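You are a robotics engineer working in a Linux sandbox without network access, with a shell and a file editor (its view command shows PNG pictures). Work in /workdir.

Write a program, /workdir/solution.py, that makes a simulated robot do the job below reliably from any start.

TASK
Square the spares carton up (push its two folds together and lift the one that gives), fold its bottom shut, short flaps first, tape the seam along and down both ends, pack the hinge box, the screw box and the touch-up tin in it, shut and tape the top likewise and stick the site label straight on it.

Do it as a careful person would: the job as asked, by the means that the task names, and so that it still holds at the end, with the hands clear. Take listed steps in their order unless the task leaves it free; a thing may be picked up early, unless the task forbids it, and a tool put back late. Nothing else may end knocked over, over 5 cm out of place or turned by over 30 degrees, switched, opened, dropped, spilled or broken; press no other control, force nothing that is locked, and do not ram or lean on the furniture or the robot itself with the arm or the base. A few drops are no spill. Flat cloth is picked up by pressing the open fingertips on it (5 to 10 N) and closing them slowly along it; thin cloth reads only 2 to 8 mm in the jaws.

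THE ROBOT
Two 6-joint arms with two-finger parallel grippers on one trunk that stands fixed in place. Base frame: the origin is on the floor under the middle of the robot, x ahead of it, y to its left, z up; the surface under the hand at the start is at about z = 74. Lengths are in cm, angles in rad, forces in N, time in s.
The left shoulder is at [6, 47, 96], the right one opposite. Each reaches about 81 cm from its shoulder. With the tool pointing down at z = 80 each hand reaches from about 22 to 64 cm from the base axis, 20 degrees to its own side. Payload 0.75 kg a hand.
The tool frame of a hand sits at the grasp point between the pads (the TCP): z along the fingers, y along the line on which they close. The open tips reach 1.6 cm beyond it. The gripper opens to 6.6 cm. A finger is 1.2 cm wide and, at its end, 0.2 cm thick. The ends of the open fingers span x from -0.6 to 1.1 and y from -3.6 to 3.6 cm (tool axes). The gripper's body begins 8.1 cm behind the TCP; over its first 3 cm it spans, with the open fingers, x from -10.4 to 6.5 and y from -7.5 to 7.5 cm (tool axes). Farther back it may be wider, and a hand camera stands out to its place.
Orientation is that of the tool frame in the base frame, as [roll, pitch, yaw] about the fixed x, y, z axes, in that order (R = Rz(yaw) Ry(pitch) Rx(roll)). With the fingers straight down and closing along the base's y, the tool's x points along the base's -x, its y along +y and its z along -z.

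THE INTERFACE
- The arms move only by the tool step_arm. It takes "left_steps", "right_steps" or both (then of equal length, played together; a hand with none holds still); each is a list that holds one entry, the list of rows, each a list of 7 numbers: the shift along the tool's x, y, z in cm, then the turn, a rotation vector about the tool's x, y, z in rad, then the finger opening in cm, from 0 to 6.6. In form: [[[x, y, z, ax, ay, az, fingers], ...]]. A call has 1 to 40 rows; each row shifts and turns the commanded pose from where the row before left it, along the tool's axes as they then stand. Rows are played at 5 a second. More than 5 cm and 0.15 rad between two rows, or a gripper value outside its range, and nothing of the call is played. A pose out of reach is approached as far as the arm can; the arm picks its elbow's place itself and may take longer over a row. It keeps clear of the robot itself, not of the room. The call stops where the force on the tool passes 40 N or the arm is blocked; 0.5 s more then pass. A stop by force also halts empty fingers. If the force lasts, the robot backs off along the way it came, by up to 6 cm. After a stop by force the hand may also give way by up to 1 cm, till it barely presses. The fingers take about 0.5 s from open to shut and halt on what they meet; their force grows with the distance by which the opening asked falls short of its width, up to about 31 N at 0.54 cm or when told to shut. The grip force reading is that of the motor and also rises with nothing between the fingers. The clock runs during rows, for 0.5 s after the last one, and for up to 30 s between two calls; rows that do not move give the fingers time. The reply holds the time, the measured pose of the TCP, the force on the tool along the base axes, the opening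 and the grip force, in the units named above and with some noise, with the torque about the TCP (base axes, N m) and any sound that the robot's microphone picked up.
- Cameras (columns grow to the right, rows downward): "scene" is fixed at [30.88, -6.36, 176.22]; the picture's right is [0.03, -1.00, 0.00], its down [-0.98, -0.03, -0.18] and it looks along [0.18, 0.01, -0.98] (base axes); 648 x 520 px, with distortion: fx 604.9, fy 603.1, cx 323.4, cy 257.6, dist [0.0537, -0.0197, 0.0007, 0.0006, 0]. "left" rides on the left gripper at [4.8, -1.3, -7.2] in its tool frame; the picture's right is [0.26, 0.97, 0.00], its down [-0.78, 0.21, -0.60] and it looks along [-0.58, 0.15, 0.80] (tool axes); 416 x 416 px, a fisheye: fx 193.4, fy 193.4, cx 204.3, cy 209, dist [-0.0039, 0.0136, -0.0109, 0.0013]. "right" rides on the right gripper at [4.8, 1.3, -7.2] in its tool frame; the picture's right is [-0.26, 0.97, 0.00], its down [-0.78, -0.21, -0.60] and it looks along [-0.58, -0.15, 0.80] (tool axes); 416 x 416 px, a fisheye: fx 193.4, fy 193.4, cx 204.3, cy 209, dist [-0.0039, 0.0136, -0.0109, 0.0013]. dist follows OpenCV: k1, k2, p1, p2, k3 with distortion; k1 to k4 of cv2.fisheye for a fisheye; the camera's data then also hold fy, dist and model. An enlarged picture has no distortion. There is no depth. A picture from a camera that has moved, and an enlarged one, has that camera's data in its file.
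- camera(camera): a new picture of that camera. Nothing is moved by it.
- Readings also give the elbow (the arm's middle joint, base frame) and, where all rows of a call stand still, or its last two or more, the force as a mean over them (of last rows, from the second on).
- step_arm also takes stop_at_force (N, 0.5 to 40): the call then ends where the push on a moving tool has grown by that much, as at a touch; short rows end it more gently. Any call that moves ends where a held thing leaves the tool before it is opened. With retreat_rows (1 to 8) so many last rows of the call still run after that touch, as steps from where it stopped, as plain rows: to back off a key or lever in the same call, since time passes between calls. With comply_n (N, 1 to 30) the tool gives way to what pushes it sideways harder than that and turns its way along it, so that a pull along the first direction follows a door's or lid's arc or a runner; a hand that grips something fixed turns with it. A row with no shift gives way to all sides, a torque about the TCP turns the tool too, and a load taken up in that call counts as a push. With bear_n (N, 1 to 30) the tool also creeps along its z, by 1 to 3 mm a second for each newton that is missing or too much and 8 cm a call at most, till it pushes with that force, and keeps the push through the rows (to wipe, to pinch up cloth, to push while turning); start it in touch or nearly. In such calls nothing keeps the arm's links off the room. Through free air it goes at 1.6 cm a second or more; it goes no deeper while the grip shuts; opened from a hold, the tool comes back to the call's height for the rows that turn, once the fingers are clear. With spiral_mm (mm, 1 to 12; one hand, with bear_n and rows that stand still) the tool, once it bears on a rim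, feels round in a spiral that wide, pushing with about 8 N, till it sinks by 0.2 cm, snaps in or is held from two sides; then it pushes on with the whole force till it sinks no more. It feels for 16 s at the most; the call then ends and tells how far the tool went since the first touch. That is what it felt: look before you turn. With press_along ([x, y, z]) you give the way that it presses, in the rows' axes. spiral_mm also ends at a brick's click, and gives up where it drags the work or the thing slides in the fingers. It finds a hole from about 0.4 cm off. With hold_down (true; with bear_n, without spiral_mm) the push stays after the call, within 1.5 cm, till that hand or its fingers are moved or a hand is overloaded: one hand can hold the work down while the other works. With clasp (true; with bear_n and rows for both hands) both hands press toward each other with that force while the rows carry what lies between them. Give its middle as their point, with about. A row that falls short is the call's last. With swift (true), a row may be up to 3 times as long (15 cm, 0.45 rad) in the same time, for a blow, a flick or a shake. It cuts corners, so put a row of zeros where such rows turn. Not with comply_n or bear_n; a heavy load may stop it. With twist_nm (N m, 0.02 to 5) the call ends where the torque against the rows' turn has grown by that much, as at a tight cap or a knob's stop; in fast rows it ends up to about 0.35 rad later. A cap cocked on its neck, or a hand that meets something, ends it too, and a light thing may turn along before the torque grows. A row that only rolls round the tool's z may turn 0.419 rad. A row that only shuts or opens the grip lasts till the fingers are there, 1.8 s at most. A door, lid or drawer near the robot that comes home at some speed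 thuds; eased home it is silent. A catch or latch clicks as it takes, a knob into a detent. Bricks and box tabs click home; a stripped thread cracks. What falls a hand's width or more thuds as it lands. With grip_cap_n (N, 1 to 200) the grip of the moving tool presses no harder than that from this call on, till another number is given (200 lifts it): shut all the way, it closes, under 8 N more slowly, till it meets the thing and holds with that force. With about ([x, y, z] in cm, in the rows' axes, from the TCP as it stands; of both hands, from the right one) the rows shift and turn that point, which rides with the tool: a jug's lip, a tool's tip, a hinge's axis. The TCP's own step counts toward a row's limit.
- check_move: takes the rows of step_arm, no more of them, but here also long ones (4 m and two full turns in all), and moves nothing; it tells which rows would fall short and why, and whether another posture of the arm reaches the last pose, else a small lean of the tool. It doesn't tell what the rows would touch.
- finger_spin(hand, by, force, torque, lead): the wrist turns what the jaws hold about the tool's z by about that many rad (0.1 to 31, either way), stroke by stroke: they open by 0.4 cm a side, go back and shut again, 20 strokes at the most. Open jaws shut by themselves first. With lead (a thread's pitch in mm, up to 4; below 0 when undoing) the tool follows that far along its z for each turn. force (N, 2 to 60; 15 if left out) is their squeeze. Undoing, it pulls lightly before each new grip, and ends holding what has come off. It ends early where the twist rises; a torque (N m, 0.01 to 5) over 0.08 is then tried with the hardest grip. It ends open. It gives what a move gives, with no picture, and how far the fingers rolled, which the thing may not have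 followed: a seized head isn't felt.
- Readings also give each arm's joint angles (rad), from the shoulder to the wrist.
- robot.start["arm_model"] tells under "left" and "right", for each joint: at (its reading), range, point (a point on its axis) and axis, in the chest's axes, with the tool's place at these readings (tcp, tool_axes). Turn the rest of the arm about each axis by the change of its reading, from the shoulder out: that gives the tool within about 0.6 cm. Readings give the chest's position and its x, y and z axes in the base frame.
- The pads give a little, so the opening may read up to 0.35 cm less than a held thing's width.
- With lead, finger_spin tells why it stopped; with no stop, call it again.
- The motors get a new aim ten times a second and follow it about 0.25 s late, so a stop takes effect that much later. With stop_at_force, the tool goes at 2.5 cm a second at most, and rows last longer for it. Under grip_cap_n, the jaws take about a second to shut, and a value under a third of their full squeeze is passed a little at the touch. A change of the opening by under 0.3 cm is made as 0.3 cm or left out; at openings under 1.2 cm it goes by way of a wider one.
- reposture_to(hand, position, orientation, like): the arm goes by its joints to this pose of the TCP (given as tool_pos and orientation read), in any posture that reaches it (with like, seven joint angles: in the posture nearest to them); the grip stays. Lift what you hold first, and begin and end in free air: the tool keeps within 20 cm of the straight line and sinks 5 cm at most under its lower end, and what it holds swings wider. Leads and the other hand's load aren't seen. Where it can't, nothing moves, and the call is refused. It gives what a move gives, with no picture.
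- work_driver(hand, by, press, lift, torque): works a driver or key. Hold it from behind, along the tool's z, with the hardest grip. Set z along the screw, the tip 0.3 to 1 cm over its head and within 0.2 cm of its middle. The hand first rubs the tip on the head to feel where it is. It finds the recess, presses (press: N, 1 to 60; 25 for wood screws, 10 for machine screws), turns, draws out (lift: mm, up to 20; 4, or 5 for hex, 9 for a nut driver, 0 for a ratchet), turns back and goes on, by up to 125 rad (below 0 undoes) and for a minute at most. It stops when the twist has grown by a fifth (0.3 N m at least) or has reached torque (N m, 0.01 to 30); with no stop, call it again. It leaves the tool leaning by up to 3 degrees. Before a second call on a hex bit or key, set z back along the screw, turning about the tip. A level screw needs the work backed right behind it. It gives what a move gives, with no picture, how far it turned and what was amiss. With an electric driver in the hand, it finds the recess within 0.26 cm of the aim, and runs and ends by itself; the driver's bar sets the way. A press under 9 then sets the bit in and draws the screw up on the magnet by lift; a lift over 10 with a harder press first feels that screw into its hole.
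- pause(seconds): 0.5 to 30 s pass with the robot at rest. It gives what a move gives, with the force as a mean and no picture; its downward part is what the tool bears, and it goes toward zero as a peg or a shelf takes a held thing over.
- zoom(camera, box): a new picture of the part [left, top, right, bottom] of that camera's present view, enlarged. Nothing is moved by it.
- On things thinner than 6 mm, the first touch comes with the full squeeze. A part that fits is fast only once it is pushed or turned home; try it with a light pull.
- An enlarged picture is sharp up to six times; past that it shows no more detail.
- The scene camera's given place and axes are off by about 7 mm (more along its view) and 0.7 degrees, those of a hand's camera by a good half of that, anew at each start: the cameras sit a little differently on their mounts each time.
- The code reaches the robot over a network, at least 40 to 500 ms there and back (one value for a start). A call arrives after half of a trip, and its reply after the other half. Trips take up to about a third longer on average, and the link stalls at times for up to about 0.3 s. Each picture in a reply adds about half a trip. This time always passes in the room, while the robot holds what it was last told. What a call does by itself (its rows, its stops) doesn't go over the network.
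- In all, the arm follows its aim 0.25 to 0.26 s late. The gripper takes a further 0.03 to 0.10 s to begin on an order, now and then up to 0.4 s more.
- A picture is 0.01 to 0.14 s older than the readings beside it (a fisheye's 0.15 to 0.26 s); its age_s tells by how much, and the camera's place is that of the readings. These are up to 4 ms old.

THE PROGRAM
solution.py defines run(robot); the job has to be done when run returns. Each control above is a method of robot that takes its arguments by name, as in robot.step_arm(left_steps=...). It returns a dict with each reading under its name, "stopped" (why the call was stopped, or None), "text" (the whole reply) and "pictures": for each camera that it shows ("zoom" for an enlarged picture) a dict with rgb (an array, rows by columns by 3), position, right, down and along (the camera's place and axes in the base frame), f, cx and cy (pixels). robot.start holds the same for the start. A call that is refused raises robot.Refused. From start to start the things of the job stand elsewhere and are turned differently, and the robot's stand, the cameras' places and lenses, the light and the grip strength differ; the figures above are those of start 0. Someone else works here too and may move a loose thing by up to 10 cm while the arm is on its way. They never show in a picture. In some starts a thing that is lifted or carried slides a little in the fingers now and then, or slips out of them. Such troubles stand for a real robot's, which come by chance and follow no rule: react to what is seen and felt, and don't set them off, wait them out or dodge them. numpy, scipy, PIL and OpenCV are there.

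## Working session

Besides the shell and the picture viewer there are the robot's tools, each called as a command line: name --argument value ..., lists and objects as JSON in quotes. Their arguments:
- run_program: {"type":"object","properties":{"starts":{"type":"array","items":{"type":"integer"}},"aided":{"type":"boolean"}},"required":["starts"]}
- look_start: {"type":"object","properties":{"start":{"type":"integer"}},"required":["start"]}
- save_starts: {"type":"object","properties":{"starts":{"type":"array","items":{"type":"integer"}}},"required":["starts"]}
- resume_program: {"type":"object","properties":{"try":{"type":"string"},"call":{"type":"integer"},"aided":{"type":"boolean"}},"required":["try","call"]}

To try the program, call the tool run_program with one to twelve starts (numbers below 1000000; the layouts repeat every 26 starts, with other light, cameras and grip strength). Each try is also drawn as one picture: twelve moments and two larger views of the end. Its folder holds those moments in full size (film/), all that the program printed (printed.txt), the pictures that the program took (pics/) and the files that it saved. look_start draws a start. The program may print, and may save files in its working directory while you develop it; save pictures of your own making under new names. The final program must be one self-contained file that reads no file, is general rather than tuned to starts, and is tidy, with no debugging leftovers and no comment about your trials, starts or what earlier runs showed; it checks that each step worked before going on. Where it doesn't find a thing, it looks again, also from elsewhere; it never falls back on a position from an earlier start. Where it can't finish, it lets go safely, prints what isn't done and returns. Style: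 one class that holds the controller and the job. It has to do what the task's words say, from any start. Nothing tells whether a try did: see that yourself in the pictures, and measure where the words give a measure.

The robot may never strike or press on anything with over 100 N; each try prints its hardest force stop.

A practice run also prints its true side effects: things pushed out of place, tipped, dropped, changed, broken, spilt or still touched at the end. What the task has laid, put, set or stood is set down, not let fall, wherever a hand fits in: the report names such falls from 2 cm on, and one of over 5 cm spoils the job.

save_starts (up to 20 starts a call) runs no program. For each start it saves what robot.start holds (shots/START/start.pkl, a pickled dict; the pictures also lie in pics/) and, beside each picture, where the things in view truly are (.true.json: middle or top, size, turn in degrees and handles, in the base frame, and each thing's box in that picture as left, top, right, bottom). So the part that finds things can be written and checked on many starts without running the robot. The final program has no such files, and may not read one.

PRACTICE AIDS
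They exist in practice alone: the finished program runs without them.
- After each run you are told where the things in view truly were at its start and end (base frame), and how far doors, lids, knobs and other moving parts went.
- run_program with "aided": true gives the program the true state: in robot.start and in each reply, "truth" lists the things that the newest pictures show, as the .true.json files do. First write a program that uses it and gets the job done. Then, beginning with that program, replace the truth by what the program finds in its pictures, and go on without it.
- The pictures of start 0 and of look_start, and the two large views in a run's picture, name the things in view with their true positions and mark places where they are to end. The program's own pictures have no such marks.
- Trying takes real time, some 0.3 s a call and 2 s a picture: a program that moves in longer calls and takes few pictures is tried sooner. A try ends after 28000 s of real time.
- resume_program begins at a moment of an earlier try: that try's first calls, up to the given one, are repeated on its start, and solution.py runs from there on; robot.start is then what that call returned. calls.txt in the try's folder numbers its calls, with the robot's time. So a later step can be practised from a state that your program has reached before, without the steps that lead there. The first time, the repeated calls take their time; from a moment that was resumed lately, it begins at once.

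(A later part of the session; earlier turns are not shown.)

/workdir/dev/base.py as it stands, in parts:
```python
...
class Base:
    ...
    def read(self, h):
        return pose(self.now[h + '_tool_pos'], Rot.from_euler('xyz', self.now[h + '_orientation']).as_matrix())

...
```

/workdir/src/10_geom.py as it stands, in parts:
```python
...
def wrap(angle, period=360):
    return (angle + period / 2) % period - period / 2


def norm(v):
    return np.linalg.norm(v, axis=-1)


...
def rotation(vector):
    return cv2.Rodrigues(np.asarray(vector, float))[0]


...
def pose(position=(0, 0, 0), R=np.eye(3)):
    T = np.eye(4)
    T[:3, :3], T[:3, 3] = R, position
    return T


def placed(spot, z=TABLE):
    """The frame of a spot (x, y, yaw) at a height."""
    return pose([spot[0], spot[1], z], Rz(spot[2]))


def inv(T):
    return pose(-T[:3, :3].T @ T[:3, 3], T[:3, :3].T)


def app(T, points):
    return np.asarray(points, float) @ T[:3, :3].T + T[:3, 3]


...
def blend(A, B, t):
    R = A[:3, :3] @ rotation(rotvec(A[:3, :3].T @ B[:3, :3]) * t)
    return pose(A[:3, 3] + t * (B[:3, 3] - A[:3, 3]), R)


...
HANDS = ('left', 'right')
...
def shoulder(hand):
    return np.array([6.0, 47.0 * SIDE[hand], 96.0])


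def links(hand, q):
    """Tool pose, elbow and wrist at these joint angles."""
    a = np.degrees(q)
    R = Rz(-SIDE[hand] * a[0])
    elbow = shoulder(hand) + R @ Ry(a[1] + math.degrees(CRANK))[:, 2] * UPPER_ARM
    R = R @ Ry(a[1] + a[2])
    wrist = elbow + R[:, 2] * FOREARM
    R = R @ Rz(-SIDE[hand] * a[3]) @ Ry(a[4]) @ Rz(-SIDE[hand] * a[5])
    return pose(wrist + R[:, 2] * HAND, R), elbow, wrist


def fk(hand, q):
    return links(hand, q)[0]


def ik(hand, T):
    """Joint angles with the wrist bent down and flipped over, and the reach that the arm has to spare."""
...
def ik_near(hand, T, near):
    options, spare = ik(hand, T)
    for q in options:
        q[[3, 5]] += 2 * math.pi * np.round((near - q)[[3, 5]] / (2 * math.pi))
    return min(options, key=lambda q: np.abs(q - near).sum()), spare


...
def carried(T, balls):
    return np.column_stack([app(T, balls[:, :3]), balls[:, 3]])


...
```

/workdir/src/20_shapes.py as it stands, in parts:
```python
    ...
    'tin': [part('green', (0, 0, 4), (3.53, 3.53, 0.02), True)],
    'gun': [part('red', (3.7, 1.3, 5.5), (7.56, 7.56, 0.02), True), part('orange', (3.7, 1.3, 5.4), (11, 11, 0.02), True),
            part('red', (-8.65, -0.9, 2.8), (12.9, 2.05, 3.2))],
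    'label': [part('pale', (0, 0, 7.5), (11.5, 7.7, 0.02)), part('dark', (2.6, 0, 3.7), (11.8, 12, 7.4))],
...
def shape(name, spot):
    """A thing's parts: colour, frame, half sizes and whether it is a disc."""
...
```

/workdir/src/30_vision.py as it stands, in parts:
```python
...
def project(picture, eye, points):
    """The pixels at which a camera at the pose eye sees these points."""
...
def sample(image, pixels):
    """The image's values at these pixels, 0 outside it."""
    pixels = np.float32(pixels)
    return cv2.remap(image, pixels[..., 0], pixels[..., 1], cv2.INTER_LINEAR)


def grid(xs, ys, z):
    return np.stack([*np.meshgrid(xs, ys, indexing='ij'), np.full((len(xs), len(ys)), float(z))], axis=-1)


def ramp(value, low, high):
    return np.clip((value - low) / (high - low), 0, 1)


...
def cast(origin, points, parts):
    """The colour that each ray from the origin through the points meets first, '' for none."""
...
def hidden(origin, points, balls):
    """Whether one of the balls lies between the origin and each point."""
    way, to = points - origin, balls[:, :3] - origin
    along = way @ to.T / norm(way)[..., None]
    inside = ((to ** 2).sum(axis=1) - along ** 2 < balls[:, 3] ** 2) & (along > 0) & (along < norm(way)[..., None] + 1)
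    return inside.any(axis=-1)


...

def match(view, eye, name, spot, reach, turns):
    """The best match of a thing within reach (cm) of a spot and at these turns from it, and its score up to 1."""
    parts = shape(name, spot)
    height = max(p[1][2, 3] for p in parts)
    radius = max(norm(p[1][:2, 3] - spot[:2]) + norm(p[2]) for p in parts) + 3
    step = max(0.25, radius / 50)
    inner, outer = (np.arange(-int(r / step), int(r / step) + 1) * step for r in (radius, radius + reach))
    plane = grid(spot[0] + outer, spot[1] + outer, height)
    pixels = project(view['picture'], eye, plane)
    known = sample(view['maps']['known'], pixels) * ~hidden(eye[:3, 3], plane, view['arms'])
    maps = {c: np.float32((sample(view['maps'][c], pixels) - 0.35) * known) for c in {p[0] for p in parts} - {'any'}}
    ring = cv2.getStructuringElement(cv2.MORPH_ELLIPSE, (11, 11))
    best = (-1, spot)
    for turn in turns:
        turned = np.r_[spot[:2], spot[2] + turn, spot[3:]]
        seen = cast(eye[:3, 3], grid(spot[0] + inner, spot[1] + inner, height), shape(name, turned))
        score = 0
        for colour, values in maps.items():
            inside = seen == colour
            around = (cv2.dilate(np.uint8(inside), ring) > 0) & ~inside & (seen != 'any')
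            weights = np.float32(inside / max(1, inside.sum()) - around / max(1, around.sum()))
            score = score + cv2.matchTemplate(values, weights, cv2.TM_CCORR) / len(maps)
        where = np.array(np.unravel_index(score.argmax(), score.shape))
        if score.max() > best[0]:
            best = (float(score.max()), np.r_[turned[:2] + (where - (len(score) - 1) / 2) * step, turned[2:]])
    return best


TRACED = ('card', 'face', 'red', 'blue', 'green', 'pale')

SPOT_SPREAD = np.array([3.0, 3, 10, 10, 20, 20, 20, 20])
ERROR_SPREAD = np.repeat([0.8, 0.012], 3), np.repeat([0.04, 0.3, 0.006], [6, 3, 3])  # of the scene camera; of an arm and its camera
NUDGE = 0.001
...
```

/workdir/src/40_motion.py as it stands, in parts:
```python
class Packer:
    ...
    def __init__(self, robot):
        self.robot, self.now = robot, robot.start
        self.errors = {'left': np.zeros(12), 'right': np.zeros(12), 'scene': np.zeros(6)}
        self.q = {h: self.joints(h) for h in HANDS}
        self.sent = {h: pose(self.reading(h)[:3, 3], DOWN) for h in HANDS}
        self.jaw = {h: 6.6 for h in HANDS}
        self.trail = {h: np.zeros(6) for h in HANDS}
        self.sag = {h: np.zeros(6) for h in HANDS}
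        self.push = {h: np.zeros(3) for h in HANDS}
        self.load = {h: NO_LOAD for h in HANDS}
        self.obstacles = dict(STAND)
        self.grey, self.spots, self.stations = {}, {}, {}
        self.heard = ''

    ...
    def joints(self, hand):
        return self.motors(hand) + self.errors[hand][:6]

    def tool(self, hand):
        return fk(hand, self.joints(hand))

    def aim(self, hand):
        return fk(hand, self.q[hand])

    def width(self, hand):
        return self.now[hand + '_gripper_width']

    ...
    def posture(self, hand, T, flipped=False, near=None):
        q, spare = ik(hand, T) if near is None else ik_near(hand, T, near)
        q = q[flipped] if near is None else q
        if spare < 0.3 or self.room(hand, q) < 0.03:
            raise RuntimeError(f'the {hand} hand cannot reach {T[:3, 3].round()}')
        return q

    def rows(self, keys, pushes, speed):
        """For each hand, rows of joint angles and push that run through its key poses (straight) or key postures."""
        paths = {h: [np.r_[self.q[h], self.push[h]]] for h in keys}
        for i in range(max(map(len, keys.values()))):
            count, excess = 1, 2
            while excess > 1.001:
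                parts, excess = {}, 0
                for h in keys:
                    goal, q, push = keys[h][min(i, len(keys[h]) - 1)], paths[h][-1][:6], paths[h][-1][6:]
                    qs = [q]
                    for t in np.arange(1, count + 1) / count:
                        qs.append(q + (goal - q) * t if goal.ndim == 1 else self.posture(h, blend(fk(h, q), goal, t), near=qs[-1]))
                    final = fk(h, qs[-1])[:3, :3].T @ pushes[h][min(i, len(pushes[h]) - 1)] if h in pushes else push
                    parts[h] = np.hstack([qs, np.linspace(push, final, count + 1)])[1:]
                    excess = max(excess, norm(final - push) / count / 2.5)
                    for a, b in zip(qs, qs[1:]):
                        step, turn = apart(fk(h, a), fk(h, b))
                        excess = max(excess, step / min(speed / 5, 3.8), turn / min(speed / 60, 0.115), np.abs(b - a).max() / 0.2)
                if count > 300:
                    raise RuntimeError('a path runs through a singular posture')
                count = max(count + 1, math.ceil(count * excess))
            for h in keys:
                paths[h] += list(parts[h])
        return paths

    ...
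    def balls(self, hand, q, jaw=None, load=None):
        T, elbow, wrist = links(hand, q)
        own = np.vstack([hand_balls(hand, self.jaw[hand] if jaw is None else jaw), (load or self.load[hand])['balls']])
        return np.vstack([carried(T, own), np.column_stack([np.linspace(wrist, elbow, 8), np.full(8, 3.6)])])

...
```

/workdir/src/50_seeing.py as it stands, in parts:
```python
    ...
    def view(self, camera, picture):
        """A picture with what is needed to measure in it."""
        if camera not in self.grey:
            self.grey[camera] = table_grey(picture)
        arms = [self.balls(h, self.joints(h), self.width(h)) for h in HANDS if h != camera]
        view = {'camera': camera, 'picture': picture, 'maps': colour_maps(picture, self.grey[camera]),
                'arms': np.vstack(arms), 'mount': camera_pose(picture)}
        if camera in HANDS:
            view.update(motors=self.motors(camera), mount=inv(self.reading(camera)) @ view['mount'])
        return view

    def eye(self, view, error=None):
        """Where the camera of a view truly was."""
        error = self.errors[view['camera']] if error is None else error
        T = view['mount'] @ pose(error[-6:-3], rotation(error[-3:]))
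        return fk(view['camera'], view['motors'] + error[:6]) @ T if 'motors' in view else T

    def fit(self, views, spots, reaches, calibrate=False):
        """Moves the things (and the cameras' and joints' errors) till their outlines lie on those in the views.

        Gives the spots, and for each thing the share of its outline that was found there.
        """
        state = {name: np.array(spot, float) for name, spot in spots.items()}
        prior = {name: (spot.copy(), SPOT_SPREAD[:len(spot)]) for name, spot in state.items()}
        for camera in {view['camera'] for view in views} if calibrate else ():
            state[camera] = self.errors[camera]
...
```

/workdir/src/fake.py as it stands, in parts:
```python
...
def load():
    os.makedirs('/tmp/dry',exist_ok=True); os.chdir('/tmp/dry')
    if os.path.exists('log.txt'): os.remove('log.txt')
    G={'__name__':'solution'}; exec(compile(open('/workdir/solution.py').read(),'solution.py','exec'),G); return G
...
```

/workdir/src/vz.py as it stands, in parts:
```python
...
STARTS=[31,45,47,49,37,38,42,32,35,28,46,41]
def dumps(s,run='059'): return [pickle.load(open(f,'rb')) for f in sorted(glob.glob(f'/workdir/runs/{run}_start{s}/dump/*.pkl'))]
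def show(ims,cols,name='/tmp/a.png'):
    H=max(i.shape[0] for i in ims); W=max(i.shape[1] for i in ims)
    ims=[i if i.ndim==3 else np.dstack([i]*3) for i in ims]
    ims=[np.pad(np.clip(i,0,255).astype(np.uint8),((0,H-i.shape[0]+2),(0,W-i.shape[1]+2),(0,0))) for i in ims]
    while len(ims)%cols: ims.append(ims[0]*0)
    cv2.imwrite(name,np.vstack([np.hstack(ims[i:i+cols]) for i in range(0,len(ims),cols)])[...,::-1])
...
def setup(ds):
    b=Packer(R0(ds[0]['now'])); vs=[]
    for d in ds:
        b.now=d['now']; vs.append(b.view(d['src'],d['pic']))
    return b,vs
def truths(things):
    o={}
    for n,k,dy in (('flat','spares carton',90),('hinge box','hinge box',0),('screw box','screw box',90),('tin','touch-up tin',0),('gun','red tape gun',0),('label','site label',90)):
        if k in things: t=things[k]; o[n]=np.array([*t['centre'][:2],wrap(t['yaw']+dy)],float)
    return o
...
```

```bash
cd /workdir/src; python3 - <<'E'
s=open('10_geom.py').read()
s=s.replace('''def placed(spot''','''def offset(error):
    """The small move that a shift and a rotation vector make."""
    return pose(error[:3], rotation(error[3:]))


def placed(spot''')
s=s.replace('''def links(hand, q):''','''def footing(hand, error):
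    """What an arm's being set a little off on its stand does to its poses."""
    return pose(shoulder(hand)) @ offset(error[6:12]) @ pose(-shoulder(hand))


def links(hand, q):''')
open('10_geom.py','w').write(s)
s=open('40_motion.py').read()
s=s.replace("{'left': np.zeros(12), 'right': np.zeros(12),","{'left': np.zeros(18), 'right': np.zeros(18),")
s=s.replace('''    def tool(self, hand):
        return fk(hand, self.joints(hand))

    def aim(self, hand):
        return fk(hand, self.q[hand])
''','''    def place(self, hand, q):
        return footing(hand, self.errors[hand]) @ fk(hand, q)

    def tool(self, hand):
        return self.place(hand, self.joints(hand))

    def aim(self, hand):
        return self.place(hand, self.q[hand])
''')
s=s.replace('''        q, spare = ik(hand, T) if near is None else ik_near(hand, T, near)
''','''        T = inv(footing(hand, self.errors[hand])) @ T
        q, spare = ik(hand, T) if near is None else ik_near(hand, T, near)
''')
s=s.replace("self.posture(h, blend(fk(h, q), goal, t), near=qs[-1])","self.posture(h, blend(self.place(h, q), goal, t), near=qs[-1])")
s=s.replace('''        return np.vstack([carried(T, own), np.column_stack([np.linspace(wrist, elbow, 8), np.full(8, 3.6)])])''','''        forearm = np.column_stack([np.linspace(wrist, elbow, 8), np.full(8, 3.6)])
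        return carried(footing(hand, self.errors[hand]), np.vstack([carried(T, own), forearm]))''')
open('40_motion.py','w').write(s)
s=open('50_seeing.py').read()
s=s.replace('''        error = self.errors[view['camera']] if error is None else error
        T = view['mount'] @ pose(error[-6:-3], rotation(error[-3:]))
        return fk(view['camera'], view['motors'] + error[:6]) @ T if 'motors' in view else T
''','''        camera = view['camera']
        error = self.errors[camera] if error is None else error
        T = view['mount'] @ offset(error[-6:])
        return footing(camera, error) @ fk(camera, view['motors'] + error[:6]) @ T if camera in HANDS else T
''')
open('50_seeing.py','w').write(s)
s=open('30_vision.py').read()
s=s.replace("ERROR_SPREAD = np.repeat([0.8, 0.012], 3), np.repeat([0.04, 0.3, 0.006], [6, 3, 3])  # of the scene camera; of an arm and its camera",
"""ERROR_SPREAD = (np.repeat([0.7, 1.2, 0.012], [2, 1, 3]),  # of the scene camera's place and axes
                np.repeat([0.04, 0.4, 0.006, 0.001, 0.3, 0.5, 0.006], [6, 3, 2, 1, 2, 1, 3]))  # of an arm's joints, footing, camera""")
open('30_vision.py','w').write(s)
E
cat > /tmp/v7.py <<'E'
exec(open('/workdir/src/vz.py').read())
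for s in STARTS[int(sys.argv[1])::2]:
    ds=dumps(s); b,vs=setup(ds); tr=truths(ds[-1]['things']); err,sp=pickle.load(open(f'/tmp/cal2{s}.pkl','rb'))
    b.errors={k:(np.r_[v[:6],np.zeros(6),v[6:]] if k!='scene' else v.copy()) for k,v in err.items()}
    sp2,sh2=b.fit(vs,sp,(.7,.4,.3,.3),True)
    sd=np.sqrt(np.diag(b.last['cov']))
    print(s,*[f'{n[:3]} {(sp2[n][:3]-tr[n]).round(1)}' for n in tr],*[(b.errors[h][12:15],(sd[b.last['columns'][h]]*ERROR_SPREAD[1])[12:15]) for h in HANDS[:1]])
    pickle.dump((b.errors,sp2),open(f'/tmp/cal3{s}.pkl','wb'))
E
export OMP_NUM_THREADS=1; python3 /tmp/v7.py 0 >/tmp/o0 & python3 /tmp/v7.py 1 > /tmp/o1; wait; cat /tmp/o0 /tmp/o1
cat > /tmp/v8.py <<'E'
exec(open('/workdir/src/vz.py').read())
ims=[]
for h in HANDS:
  for use in (0,1):
    for s in STARTS:
        ds=[d for d in dumps(s) if d['src']==h]; b,vs=setup(ds); b.errors,sp=pickle.load(open(f'/tmp/cal3{s}.pkl','rb'))
        g=np.mean([v['maps']['rgb'].mean(2) for v in vs],0); v=vs[3]
        eye=v['mount']@offset(b.errors[h][12:]*use)
        out=[]
        for sg in (1,-1):
            P=grid(np.arange(-1.5,1.5,.02),sg*3.3+np.arange(-1.5,1.5,.02),1.6)
            im=np.dstack([sample(np.float32(g*230),project(v['picture'],eye,P))]*3); im[75,:,0]=255; im[:,75,0]=255; out.append(im)
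        ims.append(np.vstack(out))
show(ims,12)
E
python3 /tmp/v8.py
```

```text
31 fla [-0.1  0.1 -0.4] hin [-0.1 -0.1 -0.2] scr [ 0.  -0.1  0. ] tin [ 0.1 -0.1  0.1] gun [-0.3 -0.6  2.4] lab [-0.  -0.1 -0.4] (array([ 0.29, -0.14, -0.13]), array([0.04, 0.03, 0.03]))
47 fla [0.5 0.3 0.2] hin [0.4 0.2 0. ] scr [ 0.4  0.2 -0.5] tin [ 0.4  0.2 -0. ] gun [ 0.6 -0.2  2.2] lab [0.4 0.3 0.3] (array([ 0.29, -0.06, -0.08]), array([0.04, 0.03, 0.03]))
37 fla [0.6 0.4 0.2] hin [0.5 0.3 0.7] scr [0.5 0.3 0.4] tin [ 0.5  0.3 -0. ] gun [ 0.7 -0.1  2.1] lab [0.5 0.4 0.5] (array([ 0.28,  0.03, -0.45]), array([0.04, 0.04, 0.03]))
42 fla [0.3 0.3 0. ] hin [ 0.2  0.2 -0.3] scr [0.3 0.3 0.1] tin [0.3 0.3 0. ] gun [ 0.3 -0.2  1.8] lab [0.3 0.3 0.4] (array([-0.26, -0.02, -0.27]), array([0.04, 0.03, 0.03]))
35 fla [0.2 0.3 0.4] hin [-0.1  0.2  0.4] scr [-0.1  0.2  0. ] tin [-0.1  0.2  0. ] gun [ 0.3 -0.3  2.8] lab [-0.   0.3  0.4] (array([ 0.6 , -0.12, -0.05]), array([0.04, 0.03, 0.04]))
46 fla [ 0.1 -0.4 -0.7] hin [ 0.3 -0.5 -0.6] scr [ 0.3 -0.3 -1.1] tin [ 0.5 -0.5  0. ] gun [-0.5 -1.   1.1] lab [ 0.4 -0.6 -0.6] (array([ 0.05, -0.04,  0.45]), array([0.04, 0.02, 0.03]))
45 fla [ 0.4 -0.   0. ] hin [ 0.4 -0.2  0.3] scr [ 0.5 -0.1 -0.8] tin [ 0.5 -0.   0.1] gun [ 0.2 -0.6  1.6] lab [ 0.5 -0.1 -0.2] (array([ 0.02, -0.06,  0.18]), array([0.04, 0.03, 0.03]))
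49 fla [0.1 0.9 0.6] hin [-0.4  0.7  1. ] scr [-0.3  0.6  0.9] tin [-0.4  0.6 -0.1] gun [0.5 0.4 2.3] lab [-0.3  0.9  0.9] (array([-0.21,  0.16, -0.16]), array([0.04, 0.03, 0.03]))
38 fla [-0.5 -0.4 -0.4] hin [-0.3 -0.4 -0.6] scr [-0.2 -0.3 -0.8] tin [-0.1 -0.5 -0. ] gun [-0.9 -0.8  1.4] lab [-0.2 -0.5 -0.6] (array([ 0.22,  0.38, -0.85]), array([0.04, 0.03, 0.03]))
32 fla [0.9 0.7 0.9] hin [0.4 0.7 0.6] scr [0.5 0.6 0.7] tin [ 0.3  0.5 -0.1] gun [1.6 0.3 2.7] lab [0.5 1.  1.2] (array([ 0.31,  0.23, -1.24]), array([0.04, 0.03, 0.03]))
28 fla [ 0.1 -0.1 -1.2] hin [ 0.7 -0.3 -0.8] scr [ 0.5 -0.1 -0.7] tin [ 0.3 -0.5  0.1] gun [-0.2 -0.8  0.9] lab [ 0.5 -0.4 -0.8] (array([ 0.44, -0.05, -1.16]), array([0.05, 0.04, 0.04]))
41 fla [0.1 0.6 0.4] hin [-0.   0.4  1. ] scr [-0.2  0.4  0.2] tin [-0.   0.3 -0. ] gun [0.7 0.1 2.1] lab [0.  0.6 0.6] (array([0.08, 0.09, 0.6 ]), array([0.04, 0.03, 0.03]))
```

View /tmp/a.png

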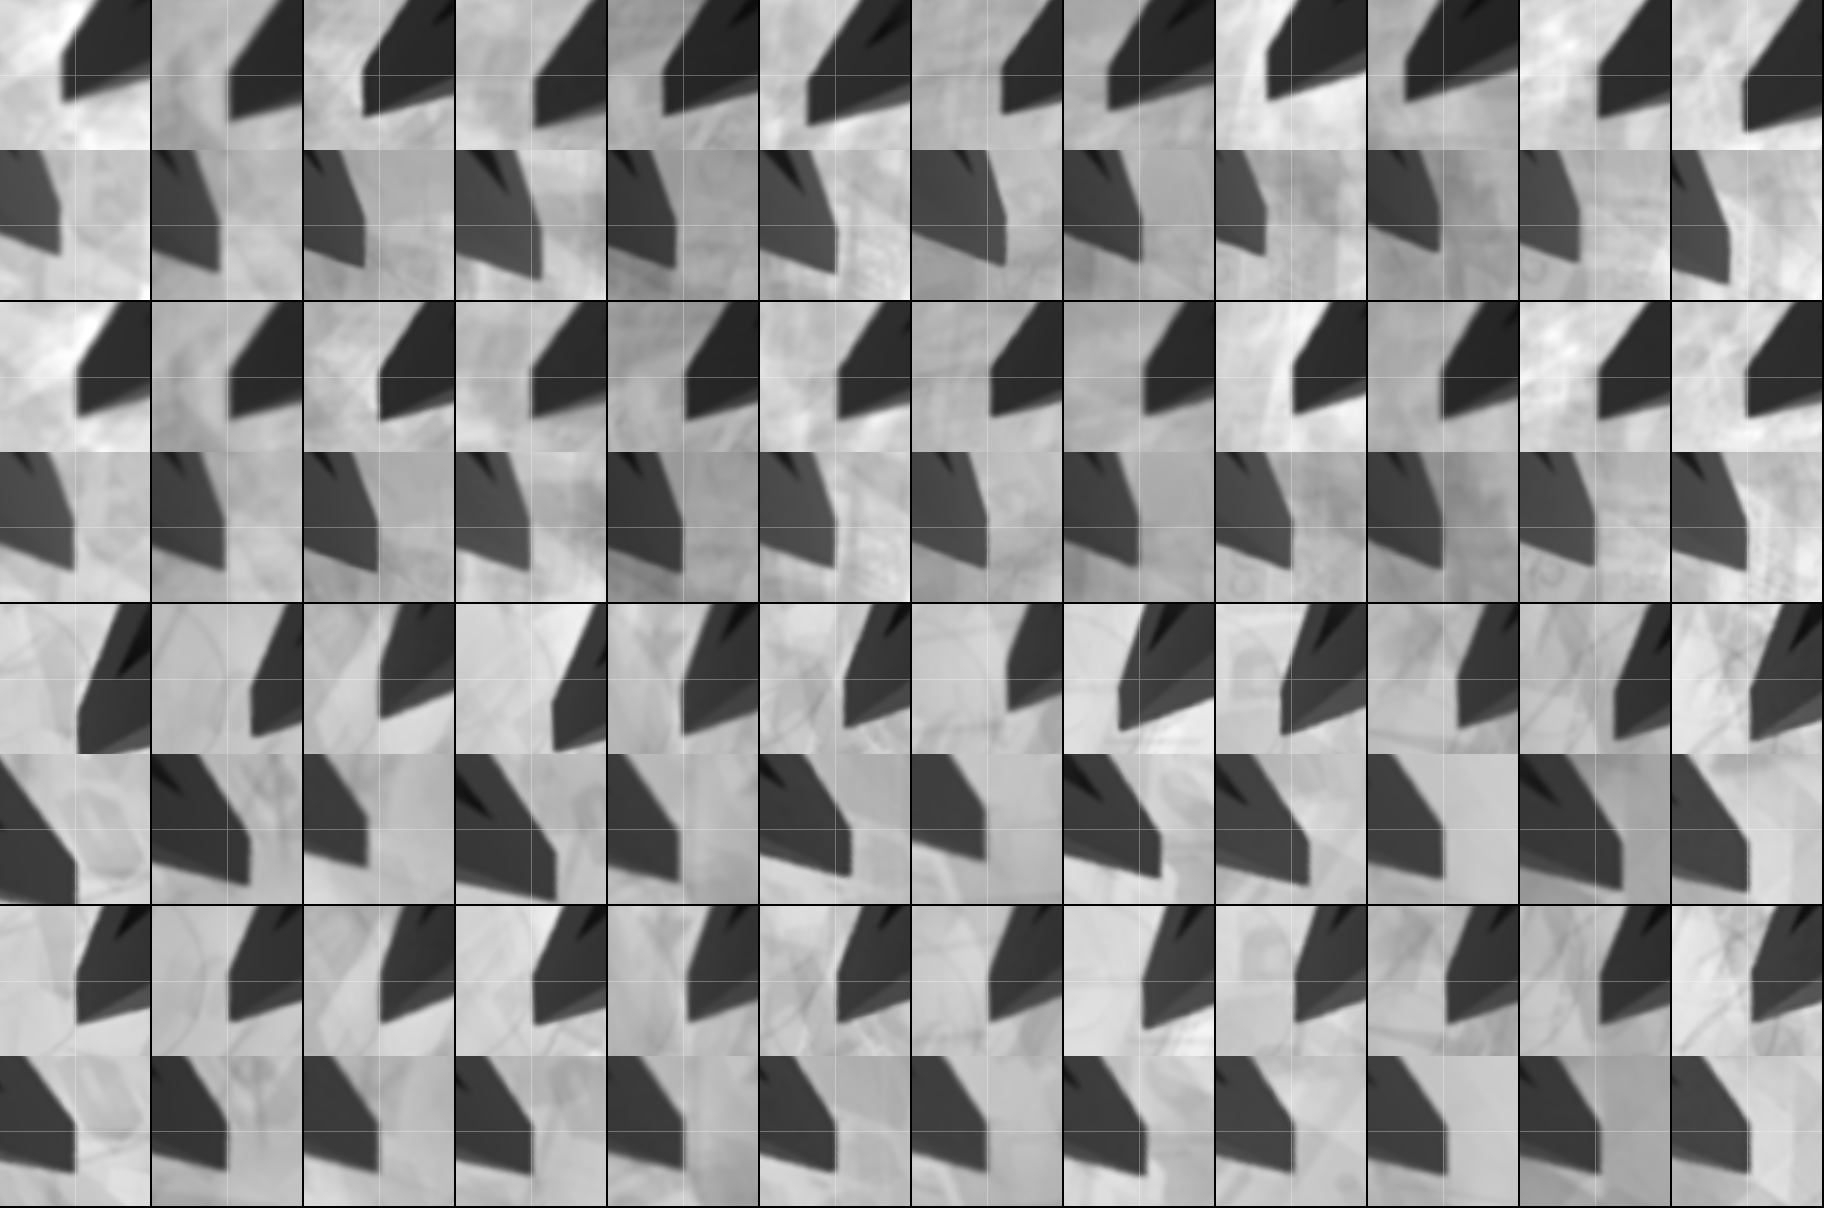

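```bash
cd /workdir/src
sed -i "s/part('red', (3.7, 1.3, 5.5)/part('red', (3.65, 0.9, 5.5)/; s/part('orange', (3.7, 1.3, 5.4)/part('orange', (3.65, 0.9, 5.3)/; s/(-8.65, -0.9, 2.8)/(-8.7, -1.75, 2.8)/" 20_shapes.py
cat > /tmp/v9.py <<'E'
exec(open('/workdir/src/vz.py').read())
acc={}
for s in STARTS:
    ds=dumps(s); b,vs=setup(ds); b.errors,sp=pickle.load(open(f'/tmp/cal3{s}.pkl','rb')); tr=truths(ds[-1]['things'])
    g,sh=b.fit(vs,{'gun':sp['gun']},(1,.5,.3)); g=g['gun']
    # gauge from the flat
    G=placed(tr['flat'])@inv(placed(sp['flat']))@placed(g); D=inv(placed(tr['gun']))@G
    print(s,D[:2,3],round(math.degrees(math.atan2(D[1,0],D[0,0])),1),end=' | ')
    for z in (0.3,2.9,5.5):
        P=app(placed(g),grid(np.arange(-17,18,.025),np.arange(-8,8,.025),z))
        for v in vs:
            e=b.eye(v); uv=project(v['picture'],e,P); k=sample(v['maps']['known'],uv)
            d=e[:3,3]-P[len(P)*3//4,200]
            if v['camera']!='left' and d[2]/norm(d)>0.85 and norm(d)/v['picture']['f']<0.14 and k.mean()>0.99: acc.setdefault(z,[]).append(sample(v['maps']['rgb'],uv))
ims=[]
for z,a in acc.items():
    im=np.median(a,0)*190
    for x in range(-15,18,5): im[int((x+17)/.025),::4]=(0,0,255)
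    for y in range(-5,8,5): im[::4,int((y+8)/.025)]=(0,0,255)
    ims.append(im.transpose(1,0,2)[::-1])
print(len(a)); show(ims[1:],1)
E
python3 /tmp/v9.py
```

```text
31 [-0.03 -0.01] 1.1 | 45 [-0.2  -0.04] 0.0 | 47 [-0.08  0.03] 0.4 | 49 [-0.04  0.01] -0.0 | 37 [ 0.01 -0.06] 0.2 | 38 [-0.16  0.13] 0.1 | 42 [-0.06 -0.02] 0.2 | 32 [0.08 0.09] 0.2 | 35 [-0.18 -0.  ] 0.4 | 28 [ 0.32 -0.1 ] 0.5 | 46 [-0.06  0.01] 0.1 | 41 [-0.04 -0.03] 0.0 | 1Traceback (most recent call last):
  File "/tmp/v9.py", line 21, in <module>
    print(len(a)); show(ims[1:],1)
                   ~~~~^^^^^^^^^^^
  File "<string>", line 8, in show
ValueError: max() iterable argument is empty
```

View /tmp/a.png

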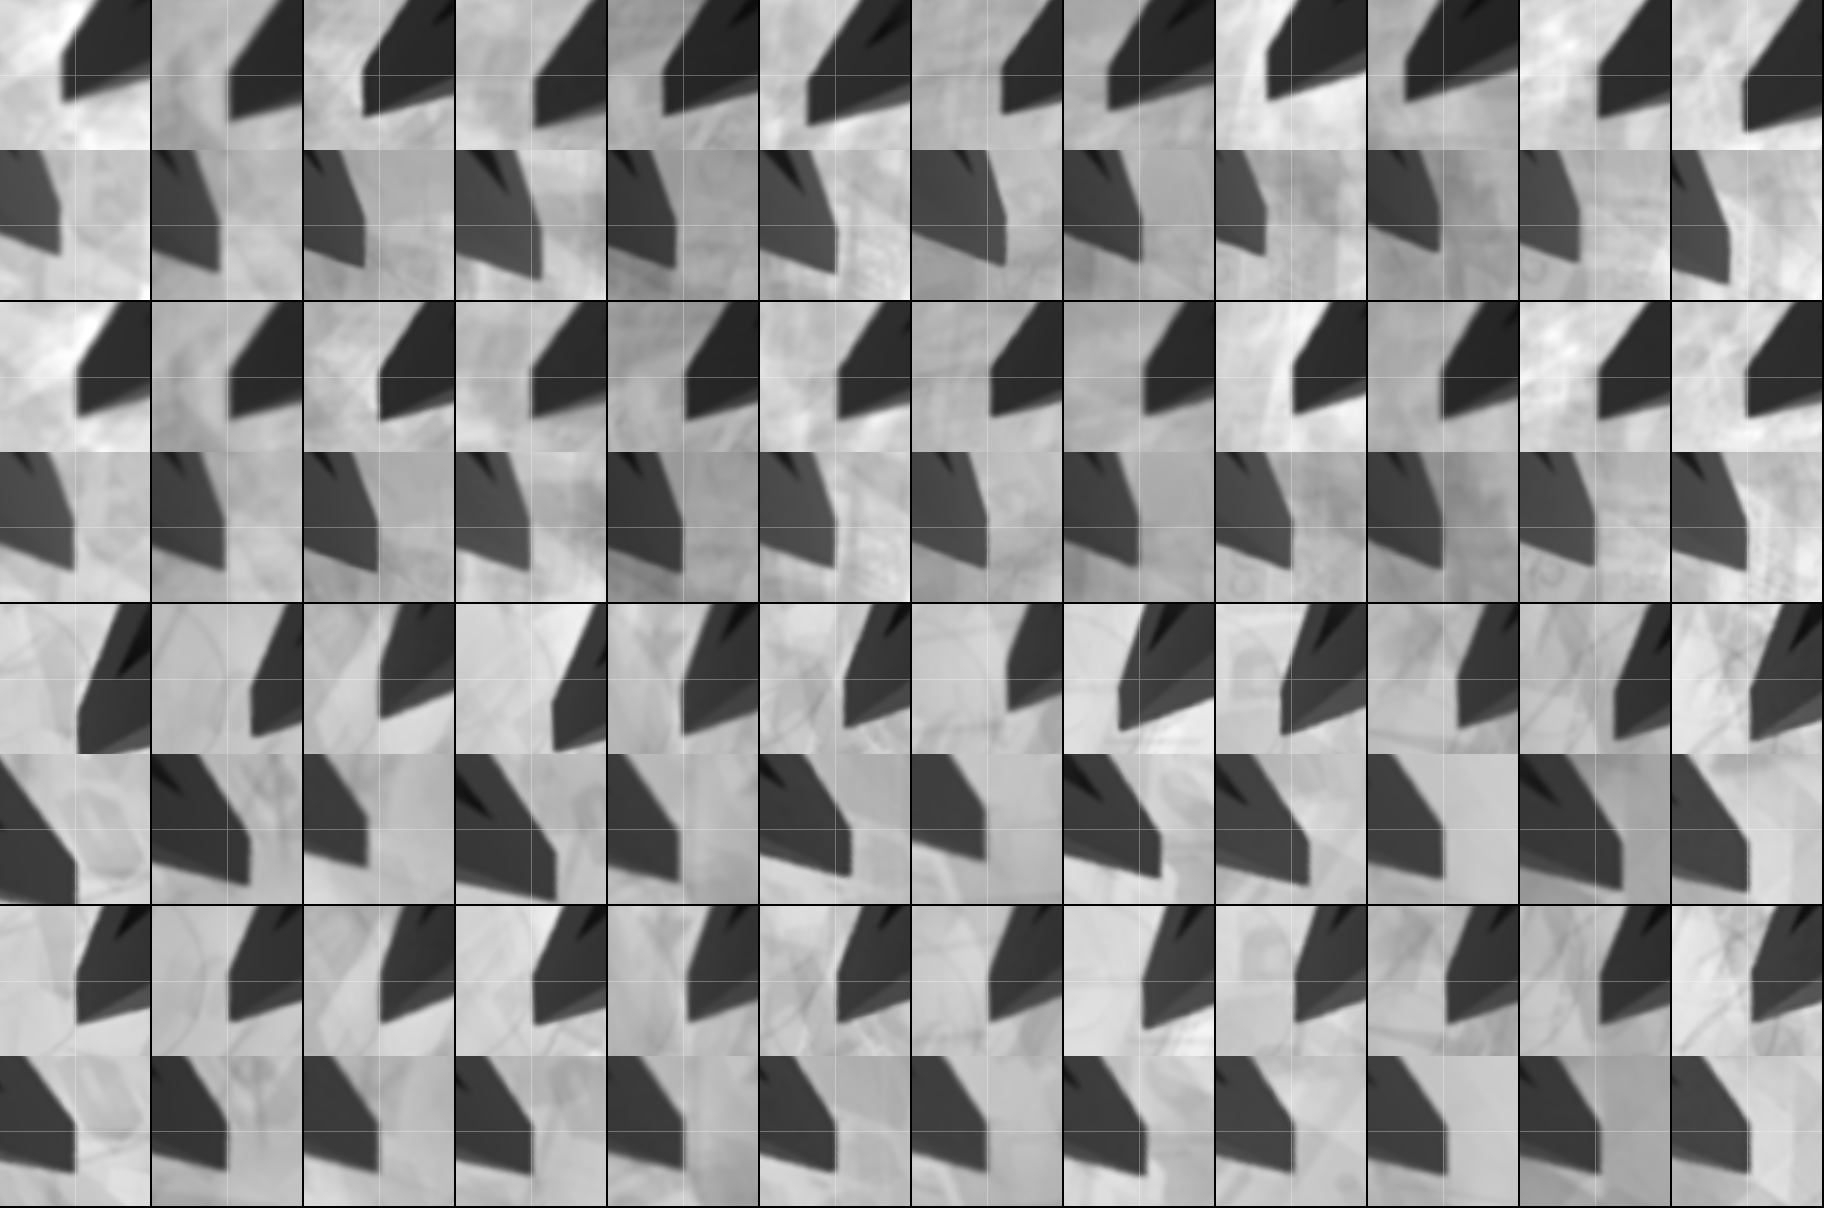

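```bash
cd /workdir/src; sed -i "s/d\[2\]\/norm(d)>0.85 and norm(d)\/v\['picture'\]\['f'\]<0.14 and k.mean()>0.99/d[2]\/norm(d)>0.8 and norm(d)\/v['picture']['f']<0.2 and k[-300:].mean()>0.9/; s/for z in (0.3,2.9,5.5)/for z in (5.5,)/; s/show(ims\[1:\],1)/show(ims,1)/; s/^    print(s,D.*$//" /tmp/v9.py; python3 /tmp/v9.py
```

```text
20
```

View /tmp/a.png

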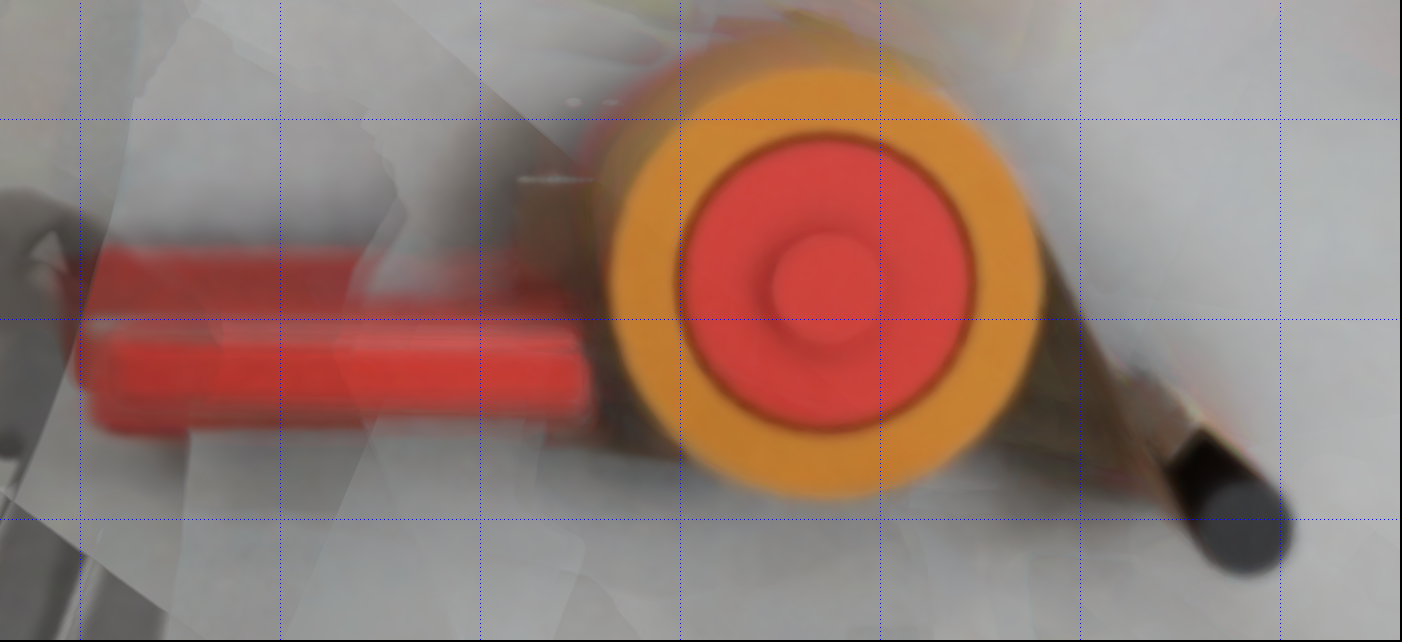

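```bash
cd /workdir/src
python3 - <<'E'
s=open('30_vision.py').read()
a=s.index('def match('); b=s.index('TRACED =')
s=s[:a]+s[b:]
open('30_vision.py','w').write(s)
s=open('50_seeing.py').read()
s=s.replace('''        arms = [self.balls(h, self.joints(h), self.width(h)) for h in HANDS if h != camera]
''','''        arms = [self.balls(h, self.joints(h), self.width(h))[slice(5, 13) if h == camera else slice(None)] for h in HANDS]
''')
s=s.replace('''    def fit(self''','''    def overhead(self, views, points, colours):
        """The colours' maps at these points, blended from all views, and the weight that each view has at each point."""
        sums, weights = dict.fromkeys(colours, 0), []
        for view in views:
            eye = self.eye(view)
            pixels, way = project(view['picture'], eye, points), eye[:3, 3] - points
            weight = sample(view['maps']['known'], pixels) * ramp(way[..., 2] / norm(way), 0.55, 0.9) * (way @ eye[:3, 2] < 0)
            weights.append(weight * ~hidden(eye[:3, 3], points, view['arms']) * np.minimum(view['picture']['f'] / norm(way), 10))
            for c in colours:
                sums[c] = sums[c] + (sample(view['maps'][c], pixels).T * weights[-1].T).T
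        return {c: np.float32(sums[c].T / (sum(weights).T + 0.05)).T for c in colours}, np.array(weights)

    def match(self, views, name, spot, reach, turns):
        """The best match of a thing within reach (cm) of a spot and at these turns from it: its score, up to 1, and its spot."""
        parts = shape(name, spot)
        height = max(p[1][2, 3] for p in parts)
        radius = max(norm(p[1][:2, 3] - spot[:2]) + norm(p[2]) for p in parts) + 2
        step = max(0.3, radius / 50)
        inner, outer = (np.arange(-int(r / step), int(r / step) + 1) * step for r in (radius, radius + reach))
        maps, weights = self.overhead(views, grid(spot[0] + outer, spot[1] + outer, height), {p[0] for p in parts} - {'any'})
        unseen = np.float32(0.35 * ramp(weights.sum(axis=0), 0.5, 0))
        origin = np.average([self.eye(view)[:3, 3] for view in views], axis=0, weights=weights.sum(axis=(1, 2)) + 1e-9)
        best = (-1, spot)
        for turn in turns:
            turned = np.r_[spot[:2], spot[2] + turn, spot[3:]]
            seen, score = cast(origin, grid(spot[0] + inner, spot[1] + inner, height), shape(name, turned)), 0
            for colour, values in maps.items():
                inside = seen == colour
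                around = (cv2.blur(np.float32(inside), (9, 9)) > 0.1) & ~inside & (seen != 'any')
                template = np.float32(inside / max(1, inside.sum()) - around / max(1, around.sum()))
                score = score + cv2.matchTemplate(values + unseen, template, cv2.TM_CCORR) / len(maps)
            where = np.array(np.unravel_index(score.argmax(), score.shape))
            if score.max() > best[0]:
                best = (float(score.max()), np.r_[turned[:2] + (where - (len(score) - 1) / 2) * step, turned[2:]])
        return best

    def fit(self''')
open('50_seeing.py','w').write(s)
E
cat > /tmp/v10.py <<'E'
exec(open('/workdir/src/vz.py').read())
ims=[]
for s in STARTS:
    ds=dumps(s); b,vs=setup(ds); b.errors,sp=pickle.load(open(f'/tmp/cal3{s}.pkl','rb')); tr=truths(ds[-1]['things'])
    V=[v for v in vs if v['camera']=='right'][:9]+[v for v in vs if v['camera']=='left'][:9]+vs[:1]
    t=time.time(); out=[]
    for n,c,r,turns in (('hinge box',(44,18,0),30,range(0,360,10)),('screw box',(44,18,0),30,range(0,360,12)),('tin',(44,18,0),30,[0]),('label',(57,14,0),22,range(-60,61,6)),('gun',(49,-55,0),20,range(-45,61,6))):
        sc,p=b.match(V,n,np.array(c,float),r,turns); e=p-sp[n]; e[2]=wrap(e[2])*(n!='tin')
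        out.append(f'{n[:3]} {sc:.2f} {e.round(1)}')
    print(s,*out,round(time.time()-t,1))
    m,w=b.overhead(V,grid(np.arange(90,12,-.25),np.arange(60,-75,-.25),74),['rgb'])
    ims.append(m['rgb']*170)
show(ims,3)
E
python3 /tmp/v10.py
```

```text
31 hin 0.71 [ 0.1  0.  -2.8] scr 0.70 [ 0.2  0.2 -6. ] tin 0.63 [-0.1  0.1 -0. ] lab 0.47 [-0.1  0.  -2.6] gun 0.71 [-0.1  0.3  0.6] 3.3
45 hin 0.36 [ 0.2 -0.  -5.3] scr 0.73 [-0.   0.3  1.8] tin 0.76 [ 0.1  0.  -0. ] lab 0.40 [-0.   0.1 -1.8] gun 0.73 [0.1 0.4 1.4] 2.8
47 hin 0.54 [-0.1  0.  -1. ] scr 0.65 [0.2 0.1 5.5] tin 0.66 [-0.2 -0.1 -0. ] lab 0.48 [-0.1  0.  -0.3] gun 0.73 [0.1 0.4 1.8] 2.8
49 hin 0.50 [-0.1  0.  -4. ] scr 0.74 [-0.1  0.2 -1.9] tin 0.79 [ 0. -0. -0.] lab 0.48 [-0.1 -0.  -1.9] gun 0.73 [0.1 0.5 3.7] 2.9
37 hin 0.67 [0.1 0.  1.3] scr 0.78 [ 0.1 -0.1  1.6] tin 0.77 [-0.1 -0.1 -0. ] lab 0.47 [-0.1  0.   0.5] gun 0.70 [0.2 0.4 1.9] 2.8
38 hin 0.67 [0.  0.2 0.6] scr 0.75 [0.2 0.  4.8] tin 0.54 [-0. -0.  0.] lab 0.51 [ 0.1 -0.1 -2.4] gun 0.53 [0.2 0.3 5.6] 2.9
42 hin 0.51 [0.1 0.2 4.3] scr 0.74 [ 0.1 -0.2  1.9] tin 0.76 [-0.1 -0.1  0. ] lab 0.45 [ 0.1 -0.  -2.4] gun 0.62 [-0.1  0.2  3.2] 2.9
32 hin 0.52 [-0.   0.1 -1.6] scr 0.71 [ 0.1  0.1 -4.7] tin 0.82 [ 0.   0.1 -0. ] lab 0.45 [-0.1 -0.1 -1.2] gun 0.62 [-0.1  0.3  0.3] 2.9
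35 hin 0.69 [-0.   0.   1.6] scr 0.77 [ 0.1 -0.1 -1. ] tin 0.59 [-0.1  0.   0. ] lab 0.36 [-0.1 -0.3 -0.4] gun 0.47 [0.  0.5 1.2] 2.9
28 hin 0.58 [-0.  -0.   4.8] scr 0.54 [ 0.1  0.3 -7.3] tin 0.53 [-0. -0. -0.] lab 0.41 [-0.  -0.1  0.8] gun 0.68 [-0.1  0.7 -0.9] 2.9
46 hin 0.75 [ 0.2  0.1 -2.4] scr 0.70 [ 0.  -0.1  5.1] tin 0.80 [-0.1 -0.1  0. ] lab 0.45 [ 0.  -0.1  0.6] gun 0.64 [-0.   0.3  2.9] 2.9
41 hin 0.62 [ 0.3  0.2 -0. ] scr 0.54 [0.3 0.2 0.8] tin 0.70 [ 0.   0.1 -0. ] lab 0.45 [-0.1  0.1  0.4] gun 0.68 [ 0.   0.3 -0.1] 2.8
```

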